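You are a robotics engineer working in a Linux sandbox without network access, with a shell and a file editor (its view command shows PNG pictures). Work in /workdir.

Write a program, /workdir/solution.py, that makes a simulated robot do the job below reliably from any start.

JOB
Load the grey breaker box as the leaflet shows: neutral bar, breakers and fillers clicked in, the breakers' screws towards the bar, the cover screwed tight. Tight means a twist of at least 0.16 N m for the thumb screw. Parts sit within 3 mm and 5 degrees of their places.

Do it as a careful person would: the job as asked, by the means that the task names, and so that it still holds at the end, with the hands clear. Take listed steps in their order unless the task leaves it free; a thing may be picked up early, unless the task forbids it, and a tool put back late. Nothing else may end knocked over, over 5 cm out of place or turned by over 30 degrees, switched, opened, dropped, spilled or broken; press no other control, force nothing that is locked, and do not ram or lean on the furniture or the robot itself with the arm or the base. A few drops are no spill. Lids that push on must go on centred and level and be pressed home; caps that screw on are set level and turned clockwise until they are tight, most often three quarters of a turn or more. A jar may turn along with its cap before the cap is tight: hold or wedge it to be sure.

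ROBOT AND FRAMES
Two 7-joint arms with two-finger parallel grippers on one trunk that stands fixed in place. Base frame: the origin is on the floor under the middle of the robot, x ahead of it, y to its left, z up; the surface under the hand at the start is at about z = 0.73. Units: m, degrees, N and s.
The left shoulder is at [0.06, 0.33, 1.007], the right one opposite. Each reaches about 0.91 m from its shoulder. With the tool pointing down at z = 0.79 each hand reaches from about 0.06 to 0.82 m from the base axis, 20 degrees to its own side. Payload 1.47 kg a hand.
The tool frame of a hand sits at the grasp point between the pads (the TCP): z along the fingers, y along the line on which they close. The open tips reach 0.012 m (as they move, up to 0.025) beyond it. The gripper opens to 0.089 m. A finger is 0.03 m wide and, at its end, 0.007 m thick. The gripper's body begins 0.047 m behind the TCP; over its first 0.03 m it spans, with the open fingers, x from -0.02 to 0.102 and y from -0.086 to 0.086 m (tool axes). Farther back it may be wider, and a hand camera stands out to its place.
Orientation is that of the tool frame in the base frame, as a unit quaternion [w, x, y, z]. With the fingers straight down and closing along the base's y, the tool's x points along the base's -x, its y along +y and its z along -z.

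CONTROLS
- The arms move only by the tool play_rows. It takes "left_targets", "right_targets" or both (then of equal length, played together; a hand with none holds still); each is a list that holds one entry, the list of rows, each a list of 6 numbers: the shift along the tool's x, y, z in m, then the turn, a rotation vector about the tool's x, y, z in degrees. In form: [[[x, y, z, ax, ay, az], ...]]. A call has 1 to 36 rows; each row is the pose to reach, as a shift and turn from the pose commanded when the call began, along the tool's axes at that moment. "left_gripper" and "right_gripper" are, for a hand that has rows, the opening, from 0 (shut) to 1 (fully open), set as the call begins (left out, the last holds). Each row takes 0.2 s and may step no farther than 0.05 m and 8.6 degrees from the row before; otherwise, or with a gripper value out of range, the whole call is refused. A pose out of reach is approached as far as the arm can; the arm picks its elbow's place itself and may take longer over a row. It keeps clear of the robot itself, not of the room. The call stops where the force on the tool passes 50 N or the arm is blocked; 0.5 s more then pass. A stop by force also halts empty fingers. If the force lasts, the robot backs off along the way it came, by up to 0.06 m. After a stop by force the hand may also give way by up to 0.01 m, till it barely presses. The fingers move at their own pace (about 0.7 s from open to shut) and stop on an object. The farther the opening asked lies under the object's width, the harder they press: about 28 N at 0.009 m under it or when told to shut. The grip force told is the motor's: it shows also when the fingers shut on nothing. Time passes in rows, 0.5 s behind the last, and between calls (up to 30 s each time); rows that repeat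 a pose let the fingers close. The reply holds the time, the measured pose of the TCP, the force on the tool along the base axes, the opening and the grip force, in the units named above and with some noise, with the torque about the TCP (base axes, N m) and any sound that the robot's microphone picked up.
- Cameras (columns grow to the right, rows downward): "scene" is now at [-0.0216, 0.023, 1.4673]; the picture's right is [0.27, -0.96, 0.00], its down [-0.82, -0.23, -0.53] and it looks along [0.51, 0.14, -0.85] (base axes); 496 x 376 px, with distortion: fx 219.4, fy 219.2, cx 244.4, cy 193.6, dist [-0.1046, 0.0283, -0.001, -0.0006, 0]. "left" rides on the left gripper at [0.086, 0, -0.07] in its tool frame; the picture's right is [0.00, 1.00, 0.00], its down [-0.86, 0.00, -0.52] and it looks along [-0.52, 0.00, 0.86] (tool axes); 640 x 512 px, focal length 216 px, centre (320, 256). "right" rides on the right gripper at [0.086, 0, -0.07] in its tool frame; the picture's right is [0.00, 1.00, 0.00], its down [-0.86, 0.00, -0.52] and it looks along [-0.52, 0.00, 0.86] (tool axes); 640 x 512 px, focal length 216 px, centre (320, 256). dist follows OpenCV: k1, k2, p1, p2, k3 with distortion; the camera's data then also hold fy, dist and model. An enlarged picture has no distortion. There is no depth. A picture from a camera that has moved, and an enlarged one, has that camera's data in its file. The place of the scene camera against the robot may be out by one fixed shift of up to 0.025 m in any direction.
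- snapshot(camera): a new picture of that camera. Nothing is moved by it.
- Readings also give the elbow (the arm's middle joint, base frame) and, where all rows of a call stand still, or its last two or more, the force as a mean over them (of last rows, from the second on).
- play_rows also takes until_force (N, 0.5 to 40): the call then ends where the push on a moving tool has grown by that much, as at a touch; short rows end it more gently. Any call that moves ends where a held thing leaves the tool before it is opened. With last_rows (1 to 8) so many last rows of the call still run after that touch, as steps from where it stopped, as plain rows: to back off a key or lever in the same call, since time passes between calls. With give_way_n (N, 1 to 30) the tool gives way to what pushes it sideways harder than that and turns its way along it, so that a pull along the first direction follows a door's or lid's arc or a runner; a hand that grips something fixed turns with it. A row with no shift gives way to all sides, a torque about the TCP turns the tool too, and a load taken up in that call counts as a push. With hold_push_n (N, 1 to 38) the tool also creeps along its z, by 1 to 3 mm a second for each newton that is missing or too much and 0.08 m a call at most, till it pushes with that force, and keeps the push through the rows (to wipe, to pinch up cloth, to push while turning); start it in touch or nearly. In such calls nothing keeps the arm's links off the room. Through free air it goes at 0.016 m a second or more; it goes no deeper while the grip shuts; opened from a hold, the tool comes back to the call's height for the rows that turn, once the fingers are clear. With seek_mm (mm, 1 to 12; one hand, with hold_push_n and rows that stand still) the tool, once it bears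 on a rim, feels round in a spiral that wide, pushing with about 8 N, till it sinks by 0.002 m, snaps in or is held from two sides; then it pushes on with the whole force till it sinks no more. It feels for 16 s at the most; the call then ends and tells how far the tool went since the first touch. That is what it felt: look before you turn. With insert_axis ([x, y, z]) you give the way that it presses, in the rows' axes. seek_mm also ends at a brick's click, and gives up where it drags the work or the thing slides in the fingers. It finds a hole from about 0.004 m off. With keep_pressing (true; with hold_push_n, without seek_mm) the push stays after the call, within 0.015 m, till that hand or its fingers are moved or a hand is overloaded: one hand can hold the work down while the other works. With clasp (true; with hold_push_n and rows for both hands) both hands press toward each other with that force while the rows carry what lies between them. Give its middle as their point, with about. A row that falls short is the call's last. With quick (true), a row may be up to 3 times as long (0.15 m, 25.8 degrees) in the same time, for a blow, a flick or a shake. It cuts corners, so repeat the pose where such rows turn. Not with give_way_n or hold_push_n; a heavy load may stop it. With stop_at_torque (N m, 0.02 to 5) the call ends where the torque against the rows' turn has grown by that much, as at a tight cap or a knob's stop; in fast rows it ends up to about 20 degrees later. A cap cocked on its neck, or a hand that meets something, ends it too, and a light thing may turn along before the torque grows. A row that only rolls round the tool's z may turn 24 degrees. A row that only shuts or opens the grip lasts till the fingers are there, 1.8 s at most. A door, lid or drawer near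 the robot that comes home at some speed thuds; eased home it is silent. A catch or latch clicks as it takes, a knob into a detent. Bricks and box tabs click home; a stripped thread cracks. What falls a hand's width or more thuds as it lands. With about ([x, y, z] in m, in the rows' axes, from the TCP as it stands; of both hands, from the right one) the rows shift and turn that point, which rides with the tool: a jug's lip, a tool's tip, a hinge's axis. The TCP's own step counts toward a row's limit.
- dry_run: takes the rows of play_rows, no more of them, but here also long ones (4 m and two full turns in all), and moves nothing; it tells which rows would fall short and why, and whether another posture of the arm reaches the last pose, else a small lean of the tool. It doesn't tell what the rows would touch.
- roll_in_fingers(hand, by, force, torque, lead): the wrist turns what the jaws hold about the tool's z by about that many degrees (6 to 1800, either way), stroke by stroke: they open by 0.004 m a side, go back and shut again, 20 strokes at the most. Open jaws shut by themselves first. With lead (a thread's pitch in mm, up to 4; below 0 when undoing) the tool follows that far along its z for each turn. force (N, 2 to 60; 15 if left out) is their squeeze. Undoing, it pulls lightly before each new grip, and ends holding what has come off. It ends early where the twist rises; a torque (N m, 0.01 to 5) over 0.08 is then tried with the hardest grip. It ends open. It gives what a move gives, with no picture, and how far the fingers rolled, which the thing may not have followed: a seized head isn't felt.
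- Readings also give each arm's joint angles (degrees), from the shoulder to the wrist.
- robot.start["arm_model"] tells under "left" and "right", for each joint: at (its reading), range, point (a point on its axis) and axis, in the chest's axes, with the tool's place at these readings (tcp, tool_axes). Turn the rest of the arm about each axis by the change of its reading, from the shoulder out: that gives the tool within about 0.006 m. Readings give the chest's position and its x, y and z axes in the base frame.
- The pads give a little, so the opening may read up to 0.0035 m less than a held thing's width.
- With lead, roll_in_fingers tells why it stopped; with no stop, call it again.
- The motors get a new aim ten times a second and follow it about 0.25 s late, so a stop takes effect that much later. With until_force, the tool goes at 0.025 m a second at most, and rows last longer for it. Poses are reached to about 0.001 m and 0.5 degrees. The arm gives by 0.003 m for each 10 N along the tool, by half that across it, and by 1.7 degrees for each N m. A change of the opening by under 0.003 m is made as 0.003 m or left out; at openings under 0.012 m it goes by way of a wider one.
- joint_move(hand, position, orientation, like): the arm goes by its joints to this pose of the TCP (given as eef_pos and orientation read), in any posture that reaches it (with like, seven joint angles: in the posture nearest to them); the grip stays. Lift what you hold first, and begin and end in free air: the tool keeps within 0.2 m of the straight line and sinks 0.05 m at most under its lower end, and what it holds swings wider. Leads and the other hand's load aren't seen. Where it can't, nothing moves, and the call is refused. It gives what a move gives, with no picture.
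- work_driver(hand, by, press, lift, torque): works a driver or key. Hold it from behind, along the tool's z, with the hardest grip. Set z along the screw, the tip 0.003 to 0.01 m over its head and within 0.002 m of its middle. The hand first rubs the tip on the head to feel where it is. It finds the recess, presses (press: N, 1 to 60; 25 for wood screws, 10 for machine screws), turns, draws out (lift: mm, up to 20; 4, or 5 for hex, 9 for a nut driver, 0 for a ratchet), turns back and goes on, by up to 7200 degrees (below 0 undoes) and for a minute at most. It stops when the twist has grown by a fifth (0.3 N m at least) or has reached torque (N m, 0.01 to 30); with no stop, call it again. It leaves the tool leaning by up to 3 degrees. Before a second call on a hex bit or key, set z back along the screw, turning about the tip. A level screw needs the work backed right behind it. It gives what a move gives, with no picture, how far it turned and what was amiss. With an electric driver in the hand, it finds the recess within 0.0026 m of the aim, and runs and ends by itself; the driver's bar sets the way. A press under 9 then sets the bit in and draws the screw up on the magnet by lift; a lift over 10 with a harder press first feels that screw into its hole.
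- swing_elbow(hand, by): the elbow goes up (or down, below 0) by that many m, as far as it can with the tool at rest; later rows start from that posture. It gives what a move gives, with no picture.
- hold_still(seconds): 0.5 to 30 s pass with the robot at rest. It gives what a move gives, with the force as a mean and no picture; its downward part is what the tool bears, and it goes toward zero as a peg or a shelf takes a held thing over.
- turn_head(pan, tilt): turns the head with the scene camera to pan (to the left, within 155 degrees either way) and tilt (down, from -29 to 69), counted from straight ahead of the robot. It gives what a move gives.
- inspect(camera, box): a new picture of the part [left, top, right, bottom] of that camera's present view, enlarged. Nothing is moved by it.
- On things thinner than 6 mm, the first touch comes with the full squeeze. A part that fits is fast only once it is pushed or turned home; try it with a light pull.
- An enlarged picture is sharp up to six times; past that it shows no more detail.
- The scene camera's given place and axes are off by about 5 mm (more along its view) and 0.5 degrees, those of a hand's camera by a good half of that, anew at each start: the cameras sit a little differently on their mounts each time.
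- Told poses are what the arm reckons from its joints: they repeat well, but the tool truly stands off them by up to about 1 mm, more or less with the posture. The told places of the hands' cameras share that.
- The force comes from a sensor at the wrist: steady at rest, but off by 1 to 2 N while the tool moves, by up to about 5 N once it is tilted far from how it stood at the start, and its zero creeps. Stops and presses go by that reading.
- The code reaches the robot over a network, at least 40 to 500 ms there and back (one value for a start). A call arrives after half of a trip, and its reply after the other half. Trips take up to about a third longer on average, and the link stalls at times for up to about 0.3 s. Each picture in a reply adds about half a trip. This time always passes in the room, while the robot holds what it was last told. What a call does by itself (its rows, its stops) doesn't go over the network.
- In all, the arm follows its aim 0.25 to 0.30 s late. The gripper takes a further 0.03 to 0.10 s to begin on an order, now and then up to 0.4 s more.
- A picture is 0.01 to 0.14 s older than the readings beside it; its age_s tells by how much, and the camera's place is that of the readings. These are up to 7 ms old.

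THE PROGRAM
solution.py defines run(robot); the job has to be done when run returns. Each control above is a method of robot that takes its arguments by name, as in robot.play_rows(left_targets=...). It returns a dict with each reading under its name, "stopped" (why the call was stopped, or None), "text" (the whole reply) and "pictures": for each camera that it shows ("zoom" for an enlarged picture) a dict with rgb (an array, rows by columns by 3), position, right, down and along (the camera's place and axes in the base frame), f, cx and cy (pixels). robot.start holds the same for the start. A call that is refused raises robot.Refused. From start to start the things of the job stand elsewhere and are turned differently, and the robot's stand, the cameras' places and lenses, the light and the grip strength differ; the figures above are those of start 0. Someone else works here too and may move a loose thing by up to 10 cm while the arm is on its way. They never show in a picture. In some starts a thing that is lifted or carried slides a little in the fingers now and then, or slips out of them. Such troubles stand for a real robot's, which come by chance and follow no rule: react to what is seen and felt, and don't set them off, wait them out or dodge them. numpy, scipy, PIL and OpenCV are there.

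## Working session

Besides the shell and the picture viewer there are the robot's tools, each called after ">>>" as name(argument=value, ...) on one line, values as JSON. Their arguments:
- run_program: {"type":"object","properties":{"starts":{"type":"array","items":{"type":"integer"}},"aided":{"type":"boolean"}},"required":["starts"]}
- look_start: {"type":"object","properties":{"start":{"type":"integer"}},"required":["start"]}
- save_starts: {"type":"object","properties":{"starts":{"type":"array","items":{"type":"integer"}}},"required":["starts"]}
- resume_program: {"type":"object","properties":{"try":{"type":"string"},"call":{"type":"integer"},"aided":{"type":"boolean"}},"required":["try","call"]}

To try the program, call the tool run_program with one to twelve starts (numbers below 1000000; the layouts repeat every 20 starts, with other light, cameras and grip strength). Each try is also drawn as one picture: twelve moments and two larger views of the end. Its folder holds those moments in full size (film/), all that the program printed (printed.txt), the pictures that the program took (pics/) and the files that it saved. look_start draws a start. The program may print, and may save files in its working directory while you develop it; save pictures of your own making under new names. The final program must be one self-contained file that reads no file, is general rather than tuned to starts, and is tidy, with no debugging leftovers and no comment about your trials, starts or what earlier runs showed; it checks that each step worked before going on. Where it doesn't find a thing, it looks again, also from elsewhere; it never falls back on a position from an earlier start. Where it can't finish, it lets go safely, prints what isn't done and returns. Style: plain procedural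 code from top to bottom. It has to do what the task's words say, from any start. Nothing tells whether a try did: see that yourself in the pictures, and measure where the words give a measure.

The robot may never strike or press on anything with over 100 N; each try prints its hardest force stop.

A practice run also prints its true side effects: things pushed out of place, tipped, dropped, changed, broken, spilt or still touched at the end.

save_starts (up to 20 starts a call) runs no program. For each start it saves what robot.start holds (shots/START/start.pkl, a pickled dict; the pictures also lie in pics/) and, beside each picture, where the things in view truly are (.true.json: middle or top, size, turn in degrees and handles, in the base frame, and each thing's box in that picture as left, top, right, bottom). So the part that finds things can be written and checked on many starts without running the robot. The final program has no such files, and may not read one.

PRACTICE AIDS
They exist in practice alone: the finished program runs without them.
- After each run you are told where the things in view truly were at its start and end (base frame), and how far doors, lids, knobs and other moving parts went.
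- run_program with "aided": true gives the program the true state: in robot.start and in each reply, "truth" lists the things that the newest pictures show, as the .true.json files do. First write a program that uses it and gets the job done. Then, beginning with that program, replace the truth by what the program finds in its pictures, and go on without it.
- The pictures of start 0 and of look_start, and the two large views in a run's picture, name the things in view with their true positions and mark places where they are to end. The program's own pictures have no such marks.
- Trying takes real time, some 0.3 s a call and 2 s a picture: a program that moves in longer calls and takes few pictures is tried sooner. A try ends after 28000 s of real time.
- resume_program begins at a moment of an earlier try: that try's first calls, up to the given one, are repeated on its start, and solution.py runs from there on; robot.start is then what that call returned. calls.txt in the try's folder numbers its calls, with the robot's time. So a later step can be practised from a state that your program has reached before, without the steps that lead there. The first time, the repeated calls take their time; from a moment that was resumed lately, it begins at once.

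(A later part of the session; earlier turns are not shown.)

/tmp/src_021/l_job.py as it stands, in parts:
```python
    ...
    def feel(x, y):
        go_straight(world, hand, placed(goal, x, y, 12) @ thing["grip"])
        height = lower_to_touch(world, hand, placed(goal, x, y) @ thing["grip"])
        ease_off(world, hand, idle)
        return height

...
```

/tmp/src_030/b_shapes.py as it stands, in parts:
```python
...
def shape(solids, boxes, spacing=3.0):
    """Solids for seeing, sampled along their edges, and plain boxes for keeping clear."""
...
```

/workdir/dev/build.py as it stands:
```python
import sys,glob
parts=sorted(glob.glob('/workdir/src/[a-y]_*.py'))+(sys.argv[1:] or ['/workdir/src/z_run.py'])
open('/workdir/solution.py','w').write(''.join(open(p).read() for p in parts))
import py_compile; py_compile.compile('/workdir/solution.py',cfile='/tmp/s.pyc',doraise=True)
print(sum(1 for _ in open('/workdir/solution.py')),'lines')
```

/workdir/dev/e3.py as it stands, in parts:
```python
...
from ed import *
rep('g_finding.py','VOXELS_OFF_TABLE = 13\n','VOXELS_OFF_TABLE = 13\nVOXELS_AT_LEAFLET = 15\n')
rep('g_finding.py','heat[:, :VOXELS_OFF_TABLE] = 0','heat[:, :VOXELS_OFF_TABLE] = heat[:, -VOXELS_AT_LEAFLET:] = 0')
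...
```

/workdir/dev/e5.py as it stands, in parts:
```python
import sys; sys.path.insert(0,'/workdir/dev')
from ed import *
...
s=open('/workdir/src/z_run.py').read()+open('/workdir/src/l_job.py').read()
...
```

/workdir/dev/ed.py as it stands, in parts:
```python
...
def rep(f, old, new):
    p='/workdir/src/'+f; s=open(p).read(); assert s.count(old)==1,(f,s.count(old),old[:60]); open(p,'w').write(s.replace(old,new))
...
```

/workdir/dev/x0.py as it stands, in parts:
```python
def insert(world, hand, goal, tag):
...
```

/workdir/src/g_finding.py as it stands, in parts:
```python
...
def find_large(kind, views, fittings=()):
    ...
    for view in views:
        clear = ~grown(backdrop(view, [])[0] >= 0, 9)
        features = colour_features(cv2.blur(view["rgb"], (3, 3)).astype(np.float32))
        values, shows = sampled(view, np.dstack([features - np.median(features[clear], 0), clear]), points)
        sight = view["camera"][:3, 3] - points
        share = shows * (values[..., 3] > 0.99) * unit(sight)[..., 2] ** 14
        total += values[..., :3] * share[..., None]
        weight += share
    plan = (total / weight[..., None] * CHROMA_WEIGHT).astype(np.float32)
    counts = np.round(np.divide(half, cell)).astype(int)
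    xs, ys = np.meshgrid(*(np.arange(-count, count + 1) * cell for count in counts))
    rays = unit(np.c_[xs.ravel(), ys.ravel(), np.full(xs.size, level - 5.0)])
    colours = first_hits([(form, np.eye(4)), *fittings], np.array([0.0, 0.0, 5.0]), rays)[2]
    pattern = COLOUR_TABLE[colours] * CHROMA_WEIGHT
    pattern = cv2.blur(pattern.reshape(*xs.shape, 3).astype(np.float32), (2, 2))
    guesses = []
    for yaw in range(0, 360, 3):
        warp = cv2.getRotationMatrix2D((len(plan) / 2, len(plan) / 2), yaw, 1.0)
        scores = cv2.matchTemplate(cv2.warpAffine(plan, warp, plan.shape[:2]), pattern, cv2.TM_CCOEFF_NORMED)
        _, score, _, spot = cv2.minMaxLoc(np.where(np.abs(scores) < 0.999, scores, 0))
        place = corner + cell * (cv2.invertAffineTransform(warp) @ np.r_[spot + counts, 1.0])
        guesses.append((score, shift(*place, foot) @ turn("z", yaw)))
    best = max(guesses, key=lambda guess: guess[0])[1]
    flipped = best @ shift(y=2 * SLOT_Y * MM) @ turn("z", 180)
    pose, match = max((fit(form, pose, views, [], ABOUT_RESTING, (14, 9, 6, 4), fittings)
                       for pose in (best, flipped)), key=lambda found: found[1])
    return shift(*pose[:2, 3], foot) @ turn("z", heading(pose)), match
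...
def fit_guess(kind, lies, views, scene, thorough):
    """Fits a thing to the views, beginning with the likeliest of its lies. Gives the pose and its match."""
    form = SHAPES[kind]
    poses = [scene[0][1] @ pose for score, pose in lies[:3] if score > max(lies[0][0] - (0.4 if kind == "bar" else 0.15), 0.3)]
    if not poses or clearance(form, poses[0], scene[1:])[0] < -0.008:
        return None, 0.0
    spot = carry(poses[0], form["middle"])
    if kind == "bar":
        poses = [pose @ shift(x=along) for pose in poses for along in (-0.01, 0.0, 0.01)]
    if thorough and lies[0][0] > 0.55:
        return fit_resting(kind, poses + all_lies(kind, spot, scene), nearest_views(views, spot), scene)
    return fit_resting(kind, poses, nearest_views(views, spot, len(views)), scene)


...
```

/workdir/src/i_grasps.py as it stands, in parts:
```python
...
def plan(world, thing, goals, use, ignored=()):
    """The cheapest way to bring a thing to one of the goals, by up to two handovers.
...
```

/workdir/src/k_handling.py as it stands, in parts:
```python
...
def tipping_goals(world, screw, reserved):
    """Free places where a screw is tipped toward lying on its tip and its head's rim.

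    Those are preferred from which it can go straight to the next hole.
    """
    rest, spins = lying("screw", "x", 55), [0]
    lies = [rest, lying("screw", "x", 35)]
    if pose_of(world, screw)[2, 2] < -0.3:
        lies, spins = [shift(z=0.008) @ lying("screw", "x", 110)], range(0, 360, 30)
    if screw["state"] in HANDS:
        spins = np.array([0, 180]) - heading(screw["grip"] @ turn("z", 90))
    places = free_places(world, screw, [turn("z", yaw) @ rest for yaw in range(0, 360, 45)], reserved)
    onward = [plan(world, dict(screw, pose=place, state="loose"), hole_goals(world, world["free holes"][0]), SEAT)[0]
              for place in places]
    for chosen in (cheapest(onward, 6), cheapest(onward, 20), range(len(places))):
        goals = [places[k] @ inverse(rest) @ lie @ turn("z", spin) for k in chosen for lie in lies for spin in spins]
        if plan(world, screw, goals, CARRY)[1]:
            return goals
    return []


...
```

View /workdir/runs/030_start79/film.png

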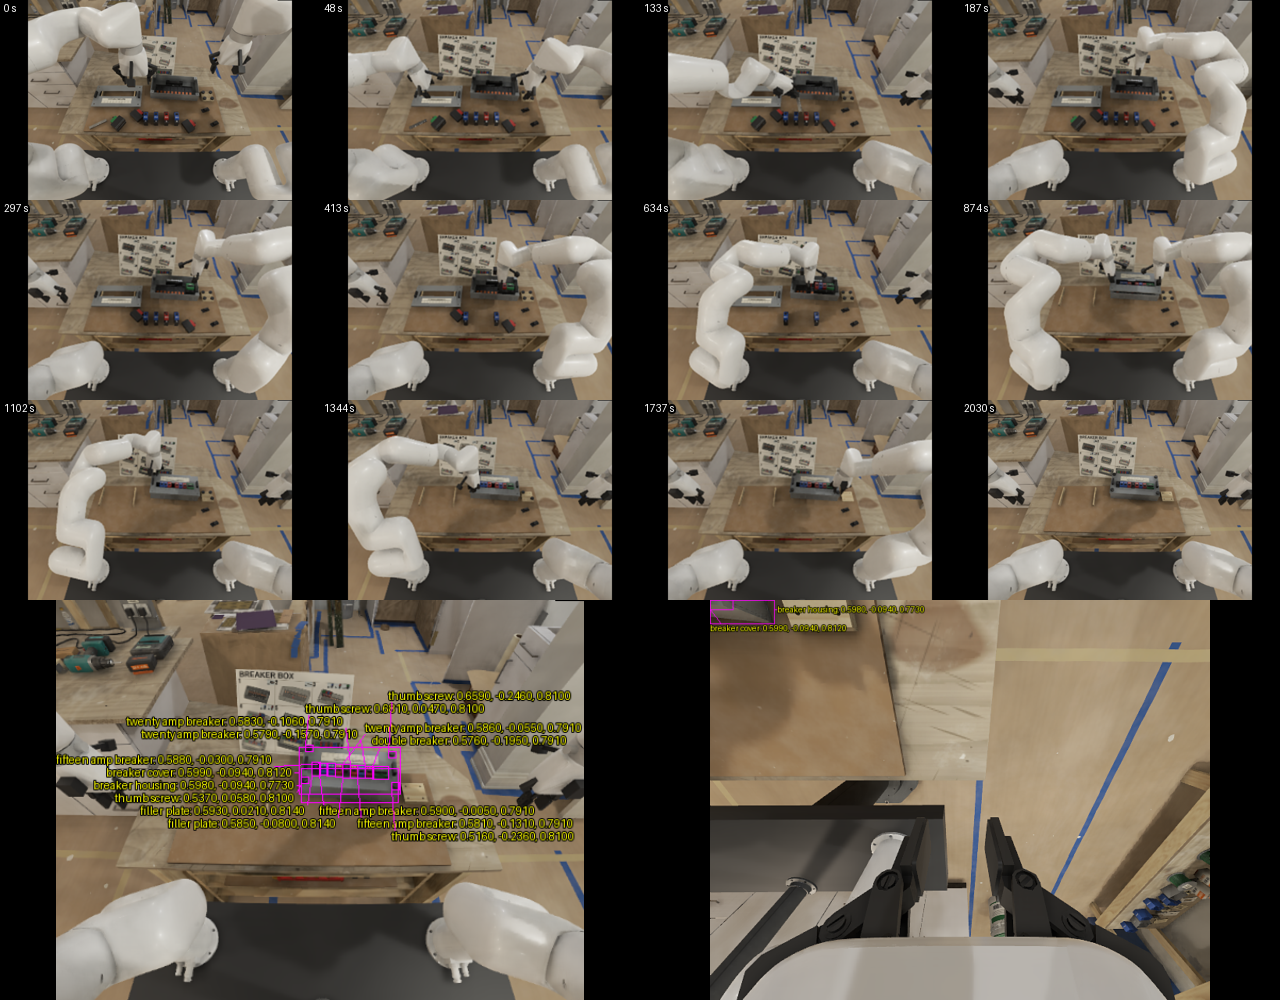

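```bash
cd /workdir; cat > dev/e6.py <<'E'
import sys,re; sys.path.insert(0,'/workdir/dev')
from ed import *
rep('g_finding.py','''    poses = [scene[0][1] @ pose for score, pose in lies[:3] if score > max(lies[0][0] - (0.4 if kind == "bar" else 0.15), 0.3)]
''','''    least = max(lies[0][0] - (0.4 if kind == "bar" else 0.15), 0.3)
    poses = [scene[0][1] @ pose for score, pose in lies[:3] if score > least]
''')
rep('g_finding.py','    plan = (total / weight','    overhead = (total / weight')
rep('g_finding.py','(len(plan) / 2, len(plan) / 2)','(len(overhead) / 2, len(overhead) / 2)')
rep('g_finding.py','''        scores = cv2.matchTemplate(cv2.warpAffine(plan, warp, plan.shape[:2]), pattern, cv2.TM_CCOEFF_NORMED)''','''        scores = cv2.matchTemplate(cv2.warpAffine(overhead, warp, overhead.shape[:2]), pattern, cv2.TM_CCOEFF_NORMED)''')
p='/workdir/src/a_geometry.py'; s=open(p).read()
if not s.startswith('"""'):
    open(p,'w').write('''"""Loads the breaker box as its leaflet shows: neutral bar, breakers, cover, thumb screws and fillers.

The things are found by fitting their shapes to pictures from the hand cameras. Each part is gripped after a
fresh look, passed between the hands if it must be turned upright, and lowered into its seat by feel. A step
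that goes wrong is tried again, with a new search if a thing has slipped or been moved.
"""

'''+s)
E
python dev/e6.py; python dev/build.py; awk 'length>120{print FILENAME": "FNR": "length}' src/*.py; for i in $(seq 50); do [ -s /tmp/t44.out ] && break; sleep 10; done; cat /tmp/t44.out
```

```text
2202 lines
[('73', '90 55 ok', 29), ('73', '90 p 90 55 ok', 90), ('76', '90 p 90 p 90 p 90 55 ok', 130), ('76', '55 55 ok', 17), ('72', '90 p 90 p 90 p 90 55 ok', 224), ('72', '90 55 ok', 32), ('79', '90 p 90 55 ok', 50), ('79', '90 55 ok', 16), ('75', '90 55 ok', 32), ('75', '90 p 90 p 90 p 90 55 ok', 240), ('74', '55 none', 33), ('74', '90 55 ok', 33)]
```

```bash
cd /workdir; sed -i 's/    lies = \[rest, lying("screw", "x", 35)\]/    lies = [rest, shift(z=0.005) @ rest, lying("screw", "x", 35)]/' src/k_handling.py; grep -n 'shift(z=0.005) @ rest' src/k_handling.py; cd dev; OMP_NUM_THREADS=1 timeout 560 python t44.py
```

```text
131:    lies = [rest, shift(z=0.005) @ rest, lying("screw", "x", 35)]
[('73', '90 55 ok', 31), ('73', '90 p 90 55 ok', 102), ('76', '90 p 90 55 ok', 60), ('76', '55 55 ok', 18), ('72', '90 p 90 p 90 55 ok', 175), ('72', '90 55 ok', 33), ('79', '90 p 90 55 ok', 60), ('79', '90 55 ok', 18), ('75', '90 55 ok', 33), ('75', '90 p 90 55 ok', 104), ('74', '55 none', 35), ('74', '90 55 ok', 32)]
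```

```bash
cd /workdir; python dev/build.py; grep -c "dev only\|pickle\|open(" solution.py; rm -rf /tmp/src_035; cp -r src /tmp/src_035; cp solution.py /tmp/solution_035.py
```

```text
2202 lines
0
```

>>> run_program(starts=[80,81,82,83,84,85,86,87,88,89])

```text
start 80: the program ran to its end; ended at 1793 s after 707 calls; force stops 0; side effects: none; picture: runs/035_start80/film.png
truly, at the start (base frame, m): breaker housing middle [0.5, -0.026, 0.773], turned 82.0 degrees; breaker cover middle [0.506, 0.346, 0.77], turned -91.0 degrees; neutral bar middle [0.315, 0.365, 0.747], turned -30.0 degrees; double breaker middle [0.314, 0.451, 0.767], turned -6.0 degrees; twenty amp breaker middle [0.324, 0.025, 0.778], turned -91.0 degrees; fifteen amp breaker middle [0.327, 0.145, 0.778], turned -91.0 degrees; twenty amp breaker middle [0.285, -0.124, 0.754], turned 114.0 degrees; twenty amp breaker middle [0.362, 0.219, 0.754], turned -174.0 degrees; fifteen amp breaker middle [0.257, 0.071, 0.754], turned -177.0 degrees; fifteen amp breaker middle [0.325, 0.085, 0.778], turned -91.0 degrees; filler plate middle [0.32, -0.175, 0.755], turned -91.0 degrees; filler plate middle [0.293, -0.279, 0.755], turned 170.0 degrees; thumb screw middle [0.472, -0.243, 0.761], turned -91.0 degrees; thumb screw middle [0.524, -0.244, 0.761], turned -91.0 degrees; thumb screw middle [0.471, -0.295, 0.761], turned -91.0 degrees; thumb screw middle [0.523, -0.296, 0.761], turned -91.0 degrees
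truly, at the end (base frame, m): breaker housing middle [0.499, -0.026, 0.773], turned 82.0 degrees; breaker cover middle [0.5, -0.026, 0.812], turned 82.0 degrees; double breaker middle [0.47, -0.124, 0.791], turned 82.0 degrees; twenty amp breaker middle [0.476, -0.087, 0.791], turned 82.0 degrees; fifteen amp breaker middle [0.479, -0.062, 0.791], turned 82.0 degrees; twenty amp breaker middle [0.49, 0.014, 0.791], turned 82.0 degrees; twenty amp breaker middle [0.483, -0.036, 0.791], turned 82.0 degrees; fifteen amp breaker middle [0.497, 0.064, 0.791], turned 82.0 degrees; fifteen amp breaker middle [0.493, 0.039, 0.791], turned 82.0 degrees; filler plate middle [0.5, 0.09, 0.814], turned -98.0 degrees; filler plate middle [0.487, -0.011, 0.814], turned -98.0 degrees; thumb screw middle [0.591, 0.11, 0.81], turned -116.0 degrees; thumb screw middle [0.448, 0.13, 0.81], turned -3.0 degrees; thumb screw middle [0.408, -0.162, 0.81], turned -23.0 degrees; thumb screw middle [0.55, -0.181, 0.81], turned -25.0 degrees
Trying again: the blue is caught

start 81: the program ran to its end; ended at 1768 s after 688 calls; force stops 0; side effects: none; picture: runs/035_start81/film.png
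truly, at the start (base frame, m): breaker housing middle [0.556, 0.047, 0.773], turned -93.0 degrees; breaker cover middle [0.574, 0.406, 0.77], turned -93.0 degrees; neutral bar middle [0.395, 0.541, 0.747], turned 116.0 degrees; double breaker middle [0.366, 0.405, 0.767], turned 180.0 degrees; twenty amp breaker middle [0.383, 0.091, 0.778], turned -93.0 degrees; fifteen amp breaker middle [0.389, 0.21, 0.778], turned -93.0 degrees; twenty amp breaker middle [0.312, 0.044, 0.754], turned 179.0 degrees; twenty amp breaker middle [0.417, 0.281, 0.754], turned 40.0 degrees; fifteen amp breaker middle [0.349, -0.237, 0.754], turned -14.0 degrees; fifteen amp breaker middle [0.407, 0.155, 0.754], turned -56.0 degrees; filler plate middle [0.462, -0.146, 0.755], turned 80.0 degrees; filler plate middle [0.408, -0.123, 0.755], turned 173.0 degrees; thumb screw middle [0.523, -0.181, 0.761], turned -93.0 degrees; thumb screw middle [0.575, -0.184, 0.761], turned -93.0 degrees; thumb screw middle [0.52, -0.233, 0.761], turned -93.0 degrees; thumb screw middle [0.572, -0.236, 0.761], turned -93.0 degrees
truly, at the end (base frame, m): breaker housing middle [0.556, 0.046, 0.773], turned -92.0 degrees; breaker cover middle [0.556, 0.046, 0.812], turned -92.0 degrees; double breaker middle [0.575, 0.147, 0.791], turned -92.0 degrees; twenty amp breaker middle [0.573, 0.109, 0.791], turned -92.0 degrees; fifteen amp breaker middle [0.572, 0.084, 0.791], turned -92.0 degrees; twenty amp breaker middle [0.571, 0.058, 0.791], turned -92.0 degrees; twenty amp breaker middle [0.569, 0.008, 0.791], turned -92.0 degrees; fifteen amp breaker middle [0.568, -0.018, 0.791], turned -93.0 degrees; fifteen amp breaker middle [0.567, -0.043, 0.791], turned -92.0 degrees; filler plate middle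 [0.567, -0.069, 0.814], turned 88.0 degrees; filler plate middle [0.571, 0.033, 0.814], turned 88.0 degrees; thumb screw middle [0.634, 0.19, 0.81], turned 64.0 degrees; thumb screw middle [0.49, 0.196, 0.81], turned 66.0 degrees; thumb screw middle [0.478, -0.098, 0.81], turned 67.0 degrees; thumb screw middle [0.621, -0.104, 0.81], turned 72.0 degrees

start 82: the program ran to its end; ended at 1817 s after 782 calls; force stops 0; side effects: none; picture: runs/035_start82/film.png
truly, at the start (base frame, m): breaker housing middle [0.557, 0.02, 0.773], turned -90.0 degrees; breaker cover middle [0.554, 0.38, 0.77], turned -90.0 degrees; neutral bar middle [0.332, 0.484, 0.747], turned 86.0 degrees; double breaker middle [0.403, 0.308, 0.767], turned 99.0 degrees; twenty amp breaker middle [0.382, 0.054, 0.778], turned -90.0 degrees; fifteen amp breaker middle [0.381, 0.174, 0.778], turned -90.0 degrees; twenty amp breaker middle [0.52, -0.332, 0.75], turned -89.0 degrees; twenty amp breaker middle [0.38, 0.234, 0.778], turned -90.0 degrees; fifteen amp breaker middle [0.353, -0.054, 0.754], turned 33.0 degrees; fifteen amp breaker middle [0.381, 0.114, 0.778], turned -90.0 degrees; filler plate middle [0.34, -0.151, 0.755], turned 167.0 degrees; filler plate middle [0.412, -0.23, 0.755], turned 30.0 degrees; thumb screw middle [0.538, -0.209, 0.761], turned -90.0 degrees; thumb screw middle [0.59, -0.208, 0.761], turned -90.0 degrees; thumb screw middle [0.538, -0.261, 0.761], turned -90.0 degrees; thumb screw middle [0.59, -0.26, 0.761], turned -90.0 degrees
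truly, at the end (base frame, m): breaker housing middle [0.557, 0.02, 0.773], turned -89.0 degrees; breaker cover middle [0.557, 0.02, 0.812], turned -89.0 degrees; double breaker middle [0.571, 0.122, 0.791], turned -89.0 degrees; twenty amp breaker middle [0.572, 0.033, 0.791], turned -89.0 degrees; fifteen amp breaker middle [0.572, 0.059, 0.791], turned -89.0 degrees; twenty amp breaker middle [0.572, -0.018, 0.791], turned -89.0 degrees; twenty amp breaker middle [0.571, 0.084, 0.791], turned -89.0 degrees; fifteen amp breaker middle [0.573, -0.068, 0.791], turned -90.0 degrees; fifteen amp breaker middle [0.573, -0.043, 0.791], turned -89.0 degrees; filler plate middle [0.573, 0.007, 0.814], turned 91.0 degrees; filler plate middle [0.574, -0.094, 0.814], turned 91.0 degrees; thumb screw middle [0.487, -0.127, 0.81], turned 75.0 degrees; thumb screw middle [0.483, 0.167, 0.81], turned 96.0 degrees; thumb screw middle [0.631, -0.126, 0.81], turned 70.0 degrees; thumb screw middle [0.627, 0.168, 0.81], turned 63.0 degrees
Trying again: the blue has slipped out of the right hand

start 83: the program ran to its end; ended at 1697 s after 633 calls; force stops 0; side effects: none; picture: runs/035_start83/film.png
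truly, at the start (base frame, m): breaker housing middle [0.488, 0.04, 0.773], turned -91.0 degrees; breaker cover middle [0.491, 0.4, 0.77], turned -91.0 degrees; neutral bar middle [0.277, 0.562, 0.747], turned -73.0 degrees; double breaker middle [0.298, 0.445, 0.767], turned -2.0 degrees; twenty amp breaker middle [0.313, 0.076, 0.778], turned -91.0 degrees; fifteen amp breaker middle [0.314, 0.196, 0.778], turned -91.0 degrees; twenty amp breaker middle [0.235, -0.134, 0.754], turned -75.0 degrees; twenty amp breaker middle [0.315, 0.256, 0.778], turned -91.0 degrees; fifteen amp breaker middle [0.278, -0.257, 0.754], turned -108.0 degrees; fifteen amp breaker middle [0.314, 0.136, 0.778], turned -91.0 degrees; filler plate middle [0.367, -0.246, 0.755], turned -14.0 degrees; filler plate middle [0.409, -0.158, 0.755], turned -73.0 degrees; thumb screw middle [0.464, -0.189, 0.761], turned -91.0 degrees; thumb screw middle [0.516, -0.19, 0.761], turned -91.0 degrees; thumb screw middle [0.464, -0.241, 0.761], turned -91.0 degrees; thumb screw middle [0.516, -0.242, 0.761], turned -91.0 degrees
truly, at the end (base frame, m): breaker housing middle [0.488, 0.04, 0.773], turned -91.0 degrees; breaker cover middle [0.488, 0.04, 0.812], turned -91.0 degrees; double breaker middle [0.504, 0.141, 0.791], turned -91.0 degrees; twenty amp breaker middle [0.503, 0.052, 0.791], turned -91.0 degrees; fifteen amp breaker middle [0.503, 0.078, 0.791], turned -91.0 degrees; twenty amp breaker middle [0.502, 0.001, 0.791], turned -91.0 degrees; twenty amp breaker middle [0.503, 0.103, 0.791], turned -91.0 degrees; fifteen amp breaker middle [0.502, -0.049, 0.791], turned -91.0 degrees; fifteen amp breaker middle [0.502, -0.024, 0.791], turned -91.0 degrees; filler plate middle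 [0.502, -0.074, 0.814], turned 89.0 degrees; filler plate middle [0.503, 0.027, 0.814], turned -91.0 degrees; thumb screw middle [0.561, 0.186, 0.81], turned 63.0 degrees; thumb screw middle [0.418, 0.188, 0.81], turned 83.0 degrees; thumb screw middle [0.414, -0.106, 0.81], turned 74.0 degrees; thumb screw middle [0.558, -0.108, 0.81], turned 62.0 degrees

start 84: the program ran to its end; ended at 1837 s after 786 calls; force stops 0; side effects: none; picture: runs/035_start84/film.png
truly, at the start (base frame, m): breaker housing middle [0.492, -0.005, 0.773], turned -92.0 degrees; breaker cover middle [0.503, 0.355, 0.77], turned -92.0 degrees; neutral bar middle [0.281, 0.478, 0.747], turned -127.0 degrees; double breaker middle [0.31, 0.278, 0.767], turned -91.0 degrees; twenty amp breaker middle [0.318, 0.035, 0.778], turned -92.0 degrees; fifteen amp breaker middle [0.321, 0.155, 0.778], turned -92.0 degrees; twenty amp breaker middle [0.346, -0.32, 0.754], turned -150.0 degrees; twenty amp breaker middle [0.323, 0.215, 0.778], turned -92.0 degrees; fifteen amp breaker middle [0.316, -0.025, 0.778], turned -92.0 degrees; fifteen amp breaker middle [0.35, 0.098, 0.754], turned 77.0 degrees; filler plate middle [0.291, -0.173, 0.755], turned 113.0 degrees; filler plate middle [0.31, -0.225, 0.755], turned -92.0 degrees; thumb screw middle [0.464, -0.233, 0.761], turned -92.0 degrees; thumb screw middle [0.515, -0.235, 0.761], turned -92.0 degrees; thumb screw middle [0.462, -0.285, 0.761], turned -92.0 degrees; thumb screw middle [0.514, -0.287, 0.761], turned -92.0 degrees
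truly, at the end (base frame, m): breaker housing middle [0.492, -0.006, 0.773], turned -92.0 degrees; breaker cover middle [0.492, -0.007, 0.812], turned -92.0 degrees; double breaker middle [0.51, 0.095, 0.791], turned -92.0 degrees; twenty amp breaker middle [0.509, 0.057, 0.791], turned -92.0 degrees; fifteen amp breaker middle [0.508, 0.032, 0.791], turned -92.0 degrees; twenty amp breaker middle [0.506, -0.045, 0.791], turned -92.0 degrees; twenty amp breaker middle [0.507, 0.006, 0.791], turned -92.0 degrees; fifteen amp breaker middle [0.505, -0.07, 0.791], turned -92.0 degrees; fifteen amp breaker middle [0.504, -0.095, 0.791], turned -92.0 degrees; filler plate middle [0.507, -0.02, 0.814], turned 88.0 degrees; filler plate middle [0.504, -0.121, 0.814], turned -92.0 degrees; thumb screw middle [0.568, 0.139, 0.81], turned 72.0 degrees; thumb screw middle [0.424, 0.143, 0.81], turned 72.0 degrees; thumb screw middle [0.415, -0.151, 0.81], turned 87.0 degrees; thumb screw middle [0.559, -0.155, 0.81], turned 79.0 degrees
Trying again: the left hand missed the bar
Trying again: the blue has slipped out of the left hand

start 85: the program ran to its end; ended at 2241 s after 914 calls; force stops 0; side effects: none; picture: runs/035_start85/film.png
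truly, at the start (base frame, m): breaker housing middle [0.762, -0.001, 0.773], turned 89.0 degrees; breaker cover middle [0.68, 0.395, 0.77], turned -90.0 degrees; neutral bar middle [0.486, 0.565, 0.747], turned -25.0 degrees; double breaker middle [0.447, 0.405, 0.767], turned 180.0 degrees; twenty amp breaker middle [0.505, 0.07, 0.778], turned -90.0 degrees; fifteen amp breaker middle [0.541, 0.175, 0.754], turned 79.0 degrees; twenty amp breaker middle [0.574, -0.296, 0.753], turned -90.0 degrees; twenty amp breaker middle [0.5, 0.244, 0.754], turned 68.0 degrees; fifteen amp breaker middle [0.445, -0.214, 0.754], turned 4.0 degrees; fifteen amp breaker middle [0.639, 0.07, 0.754], turned 161.0 degrees; filler plate middle [0.469, -0.106, 0.755], turned -146.0 degrees; filler plate middle [0.541, -0.202, 0.755], turned -30.0 degrees; thumb screw middle [0.659, -0.194, 0.761], turned -90.0 degrees; thumb screw middle [0.711, -0.194, 0.761], turned -90.0 degrees; thumb screw middle [0.659, -0.246, 0.761], turned -90.0 degrees; thumb screw middle [0.711, -0.246, 0.761], turned -90.0 degrees
truly, at the end (base frame, m): breaker housing middle [0.596, -0.001, 0.773], turned 90.0 degrees; breaker cover middle [0.596, -0.001, 0.812], turned 90.0 degrees; double breaker middle [0.58, -0.102, 0.791], turned 90.0 degrees; twenty amp breaker middle [0.58, -0.064, 0.791], turned 90.0 degrees; fifteen amp breaker middle [0.581, 0.088, 0.79], turned 90.0 degrees; twenty amp breaker middle [0.581, 0.037, 0.791], turned 90.0 degrees; twenty amp breaker middle [0.581, -0.014, 0.791], turned 90.0 degrees; fifteen amp breaker middle [0.581, 0.063, 0.791], turned 90.0 degrees; fifteen amp breaker middle [0.58, -0.039, 0.791], turned 90.0 degrees; filler plate middle [0.581,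 0.012, 0.814], turned 90.0 degrees; filler plate middle [0.581, 0.114, 0.814], turned 90.0 degrees; thumb screw middle [0.668, 0.146, 0.81], turned -107.0 degrees; thumb screw middle [0.523, -0.148, 0.81], turned -22.0 degrees; thumb screw middle [0.667, -0.148, 0.81], turned -48.0 degrees; thumb screw middle [0.524, 0.146, 0.81], turned -113.0 degrees
Trying again: the green is caught

start 86: the program ran to its end; ended at 1812 s after 720 calls; force stops 0; side effects: none; picture: runs/035_start86/film.png
truly, at the start (base frame, m): breaker housing middle [0.592, -0.044, 0.773], turned -85.0 degrees; breaker cover middle [0.548, 0.351, 0.77], turned -90.0 degrees; neutral bar middle [0.375, 0.365, 0.747], turned -4.0 degrees; double breaker middle [0.317, 0.305, 0.767], turned -89.0 degrees; twenty amp breaker middle [0.371, 0.027, 0.778], turned -90.0 degrees; fifteen amp breaker middle [0.372, 0.147, 0.778], turned -90.0 degrees; twenty amp breaker middle [0.31, -0.143, 0.754], turned -20.0 degrees; twenty amp breaker middle [0.372, 0.207, 0.778], turned -90.0 degrees; fifteen amp breaker middle [0.371, -0.033, 0.778], turned -90.0 degrees; fifteen amp breaker middle [0.437, 0.098, 0.754], turned -120.0 degrees; filler plate middle [0.394, -0.295, 0.755], turned 6.0 degrees; filler plate middle [0.333, -0.293, 0.755], turned 168.0 degrees; thumb screw middle [0.524, -0.238, 0.761], turned -90.0 degrees; thumb screw middle [0.576, -0.238, 0.761], turned -90.0 degrees; thumb screw middle [0.524, -0.29, 0.761], turned -90.0 degrees; thumb screw middle [0.576, -0.29, 0.761], turned -90.0 degrees
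truly, at the end (base frame, m): breaker housing middle [0.593, -0.045, 0.773], turned -85.0 degrees; breaker cover middle [0.593, -0.045, 0.812], turned -85.0 degrees; double breaker middle [0.598, 0.058, 0.791], turned -85.0 degrees; twenty amp breaker middle [0.602, 0.02, 0.791], turned -84.0 degrees; fifteen amp breaker middle [0.614, -0.107, 0.791], turned -85.0 degrees; twenty amp breaker middle [0.611, -0.081, 0.791], turned -85.0 degrees; twenty amp breaker middle [0.607, -0.031, 0.791], turned -85.0 degrees; fifteen amp breaker middle [0.604, -0.006, 0.791], turned -85.0 degrees; fifteen amp breaker middle [0.616, -0.132, 0.791], turned -85.0 degrees; filler plate middle [0.609, -0.057, 0.814], turned 95.0 degrees; filler plate middle [0.619, -0.158, 0.814], turned -85.0 degrees; thumb screw middle [0.651, 0.108, 0.81], turned 104.0 degrees; thumb screw middle [0.678, -0.185, 0.81], turned 78.0 degrees; thumb screw middle [0.508, 0.095, 0.81], turned 79.0 degrees; thumb screw middle [0.535, -0.198, 0.81], turned 74.0 degrees
Trying again: the left hand missed the red

start 87: the program ran to its end; ended at 1924 s after 731 calls; force stops 0; side effects: none; picture: runs/035_start87/film.png
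truly, at the start (base frame, m): breaker housing middle [0.552, 0.03, 0.773], turned -93.0 degrees; breaker cover middle [0.57, 0.389, 0.77], turned -93.0 degrees; neutral bar middle [0.373, 0.54, 0.747], turned -159.0 degrees; double breaker middle [0.379, 0.439, 0.767], turned -71.0 degrees; twenty amp breaker middle [0.379, 0.073, 0.778], turned -93.0 degrees; fifteen amp breaker middle [0.406, 0.188, 0.754], turned -13.0 degrees; twenty amp breaker middle [0.401, -0.3, 0.752], turned -93.0 degrees; twenty amp breaker middle [0.388, 0.253, 0.778], turned -93.0 degrees; fifteen amp breaker middle [0.333, -0.018, 0.754], turned 79.0 degrees; fifteen amp breaker middle [0.382, 0.133, 0.778], turned -93.0 degrees; filler plate middle [0.375, -0.111, 0.755], turned -163.0 degrees; filler plate middle [0.416, -0.186, 0.755], turned 165.0 degrees; thumb screw middle [0.519, -0.198, 0.761], turned -93.0 degrees; thumb screw middle [0.571, -0.201, 0.761], turned -93.0 degrees; thumb screw middle [0.516, -0.25, 0.761], turned -93.0 degrees; thumb screw middle [0.568, -0.253, 0.761], turned -93.0 degrees
truly, at the end (base frame, m): breaker housing middle [0.552, 0.03, 0.773], turned -93.0 degrees; breaker cover middle [0.552, 0.031, 0.812], turned -93.0 degrees; double breaker middle [0.572, 0.131, 0.791], turned -93.0 degrees; twenty amp breaker middle [0.567, 0.042, 0.791], turned -93.0 degrees; fifteen amp breaker middle [0.562, -0.06, 0.79], turned -93.0 degrees; twenty amp breaker middle [0.565, -0.009, 0.791], turned -93.0 degrees; twenty amp breaker middle [0.57, 0.093, 0.791], turned -93.0 degrees; fifteen amp breaker middle [0.563, -0.034, 0.791], turned -93.0 degrees; fifteen amp breaker middle [0.569, 0.067, 0.791], turned -92.0 degrees; filler plate middle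 [0.567, 0.017, 0.814], turned 87.0 degrees; filler plate middle [0.561, -0.084, 0.814], turned -93.0 degrees; thumb screw middle [0.632, 0.173, 0.81], turned 91.0 degrees; thumb screw middle [0.488, 0.181, 0.81], turned 95.0 degrees; thumb screw middle [0.472, -0.113, 0.81], turned 60.0 degrees; thumb screw middle [0.616, -0.121, 0.81], turned 80.0 degrees
Trying again: the left hand missed the filler

start 88: the program ran to its end; ended at 1376 s after 729 calls; force stops 0; side effects: sp breaker0 on the floor; picture: runs/035_start88/film.png
truly, at the start (base frame, m): breaker housing middle [0.63, -0.015, 0.773], turned -90.0 degrees; breaker cover middle [0.63, 0.345, 0.77], turned -90.0 degrees; neutral bar middle [0.468, 0.461, 0.747], turned 110.0 degrees; double breaker middle [0.413, 0.353, 0.767], turned -28.0 degrees; twenty amp breaker middle [0.455, 0.02, 0.778], turned -90.0 degrees; fifteen amp breaker middle [0.455, 0.14, 0.778], turned -90.0 degrees; twenty amp breaker middle [0.413, -0.165, 0.754], turned 140.0 degrees; twenty amp breaker middle [0.455, 0.2, 0.778], turned -90.0 degrees; fifteen amp breaker middle [0.455, -0.04, 0.778], turned -90.0 degrees; fifteen amp breaker middle [0.484, 0.081, 0.754], turned 78.0 degrees; filler plate middle [0.504, -0.167, 0.755], turned -150.0 degrees; filler plate middle [0.491, -0.304, 0.755], turned 40.0 degrees; thumb screw middle [0.609, -0.244, 0.761], turned -90.0 degrees; thumb screw middle [0.661, -0.244, 0.761], turned -90.0 degrees; thumb screw middle [0.609, -0.296, 0.761], turned -90.0 degrees; thumb screw middle [0.661, -0.296, 0.761], turned -90.0 degrees
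truly, at the end (base frame, m): breaker housing middle [0.63, -0.015, 0.773], turned -90.0 degrees; breaker cover middle [0.63, 0.345, 0.77], turned -90.0 degrees; neutral bar middle [0.578, -0.015, 0.78], turned 90.0 degrees; double breaker middle [0.038, 0.515, 0.036], turned -162.0 degrees; twenty amp breaker middle [0.455, 0.02, 0.778], turned -90.0 degrees; fifteen amp breaker middle [0.455, 0.14, 0.778], turned -90.0 degrees; twenty amp breaker middle [0.413, -0.165, 0.754], turned 139.0 degrees; twenty amp breaker middle [0.455, 0.2, 0.778], turned -90.0 degrees; fifteen amp breaker middle [0.455, -0.04, 0.778], turned -90.0 degrees; fifteen amp breaker middle [0.484, 0.081, 0.754], turned 76.0 degrees; filler plate middle [0.504, -0.167, 0.755], turned -150.0 degrees; filler plate middle [0.491, -0.304, 0.755], turned 40.0 degrees; thumb screw middle [0.609, -0.244, 0.761], turned -90.0 degrees; thumb screw middle [0.609, -0.296, 0.761], turned -90.0 degrees; thumb screw middle [0.661, -0.296, 0.761], turned -90.0 degrees
Trying again: the green has slipped out of the left hand
Trying again: no green is to be seen
Trying again: no green is to be seen
Trying again: no green is to be seen
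Trying again: no green is to be seen
Trying again: no green is to be seen
Trying again: no green is to be seen
Trying again: no green is to be seen
Trying again: no green is to be seen
Trying again: no green is to be seen
Trying again: no green is to be seen
Stopped: no green is to be seen. Not done: green breaker in slot 1, red breaker in slot 3, blue breaker in slot 4, red breaker in slot 5, red breaker in slot 7, blue breaker in slot 8, blue breaker in slot 9, cover, thumb screw 1, thumb screw 2, thumb screw 3, thumb screw 4, filler in slot 6, filler in slot 10.

start 89: the program ran to its end; ended at 1954 s after 678 calls; force stops 0; side effects: none; picture: runs/035_start89/film.png
truly, at the start (base frame, m): breaker housing middle [0.541, 0.091, 0.773], turned -91.0 degrees; breaker cover middle [0.547, 0.45, 0.77], turned -91.0 degrees; neutral bar middle [0.334, 0.532, 0.747], turned -1.0 degrees; double breaker middle [0.363, 0.418, 0.767], turned 68.0 degrees; twenty amp breaker middle [0.366, 0.128, 0.778], turned -91.0 degrees; fifteen amp breaker middle [0.368, 0.248, 0.778], turned -91.0 degrees; twenty amp breaker middle [0.299, -0.04, 0.754], turned -53.0 degrees; twenty amp breaker middle [0.392, 0.319, 0.754], turned 156.0 degrees; fifteen amp breaker middle [0.374, 0.049, 0.754], turned -12.0 degrees; fifteen amp breaker middle [0.403, 0.198, 0.754], turned -110.0 degrees; filler plate middle [0.402, -0.055, 0.755], turned 175.0 degrees; filler plate middle [0.464, -0.147, 0.755], turned 86.0 degrees; thumb screw middle [0.516, -0.138, 0.761], turned -91.0 degrees; thumb screw middle [0.568, -0.139, 0.761], turned -91.0 degrees; thumb screw middle [0.515, -0.19, 0.761], turned -91.0 degrees; thumb screw middle [0.567, -0.191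, 0.761], turned -91.0 degrees
truly, at the end (base frame, m): breaker housing middle [0.541, 0.091, 0.773], turned -91.0 degrees; breaker cover middle [0.541, 0.092, 0.812], turned -92.0 degrees; double breaker middle [0.558, 0.192, 0.791], turned -91.0 degrees; twenty amp breaker middle [0.557, 0.154, 0.791], turned -91.0 degrees; fifteen amp breaker middle [0.557, 0.129, 0.791], turned -91.0 degrees; twenty amp breaker middle [0.556, 0.103, 0.791], turned -91.0 degrees; twenty amp breaker middle [0.555, 0.053, 0.791], turned -92.0 degrees; fifteen amp breaker middle [0.554, 0.027, 0.791], turned -91.0 degrees; fifteen amp breaker middle [0.553, 0.002, 0.791], turned -91.0 degrees; filler plate middle [0.555, 0.078, 0.814], turned 89.0 degrees; filler plate middle [0.552, -0.023, 0.814], turned 89.0 degrees; thumb screw middle [0.616, 0.236, 0.81], turned 72.0 degrees; thumb screw middle [0.465, -0.054, 0.81], turned 96.0 degrees; thumb screw middle [0.472, 0.24, 0.81], turned 73.0 degrees; thumb screw middle [0.609, -0.058, 0.81], turned 73.0 degrees; panel kit board middle [0.467, 0.197, 0.746], turned -91.0 degrees
Trying again: the screw does not draw tight
```

```bash
cd /workdir; cmp solution.py /tmp/solution_035.py && echo same; sed -n 68,112p runs/035_start88/calls.txt | tr '\n' ';' | cut -c1-1500; echo; grep roll runs/035_start89/calls.txt | tr '\n' ';'; echo; ls runs/035_start88/film; ls runs/035_start88/pics | grep png | sed -n 19,36p | tr '\n' ' '
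```

```text
same
68 163.8 s play_rows;69 164.2 s snapshot;70 164.8 s inspect;71 167.3 s play_rows;72 171.4 s play_rows;73 173.1 s play_rows;74 176.3 s play_rows;75 177.8 s play_rows;76 179.4 s play_rows;77 181.0 s play_rows;78 183.2 s play_rows;79 185.2 s play_rows;80 186.6 s dry_run;81 190.7 s play_rows;82 192.6 s play_rows;83 193.1 s dry_run;84 197.8 s play_rows;85 198.2 s snapshot;86 198.8 s inspect;87 200.2 s play_rows;88 205.9 s play_rows;89 207.5 s play_rows;90 209.4 s play_rows;91 212.4 s play_rows;92 214.5 s play_rows;93 216.6 s play_rows;94 217.1 s dry_run;95 217.5 s dry_run;96 218.0 s dry_run;97 218.4 s dry_run;98 218.8 s dry_run;99 222.4 s play_rows;100 222.8 s dry_run;101 225.0 s play_rows;102 225.4 s dry_run;103 229.1 s play_rows;104 232.8 s play_rows;105 233.2 s snapshot;106 234.0 s dry_run;107 234.3 s dry_run;108 234.7 s dry_run;109 235.2 s dry_run;110 235.6 s dry_run;111 236.0 s dry_run;112 236.4 s dry_run;

453 1022.1 s roll_in_fingers;455 1094.4 s roll_in_fingers;457 1108.1 s roll_in_fingers;498 1248.6 s roll_in_fingers;500 1319.8 s roll_in_fingers;502 1332.9 s roll_in_fingers;544 1475.8 s roll_in_fingers;547 1540.8 s roll_in_fingers;559 1573.4 s roll_in_fingers;561 1586.5 s roll_in_fingers;603 1728.8 s roll_in_fingers;605 1800.4 s roll_in_fingers;607 1814.4 s roll_in_fingers;
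00_0s.png
01_51s.png
02_101s.png
03_151s.png
04_217s.png
05_321s.png
06_403s.png
07_570s.png
08_802s.png
09_1058s.png
10_1176s.png
11_1376s.png
030_right.png 033_left.png 034_right.png 043_zoom.png 049_zoom.png 054_left.png 055_zoom.png 071_zoom.png 072_zoom.png 086_right.png 087_zoom.png 105_left.png 106_zoom.png 128_left.png 141_left.png 144_left.png 147_left.png 152_left.png 
```

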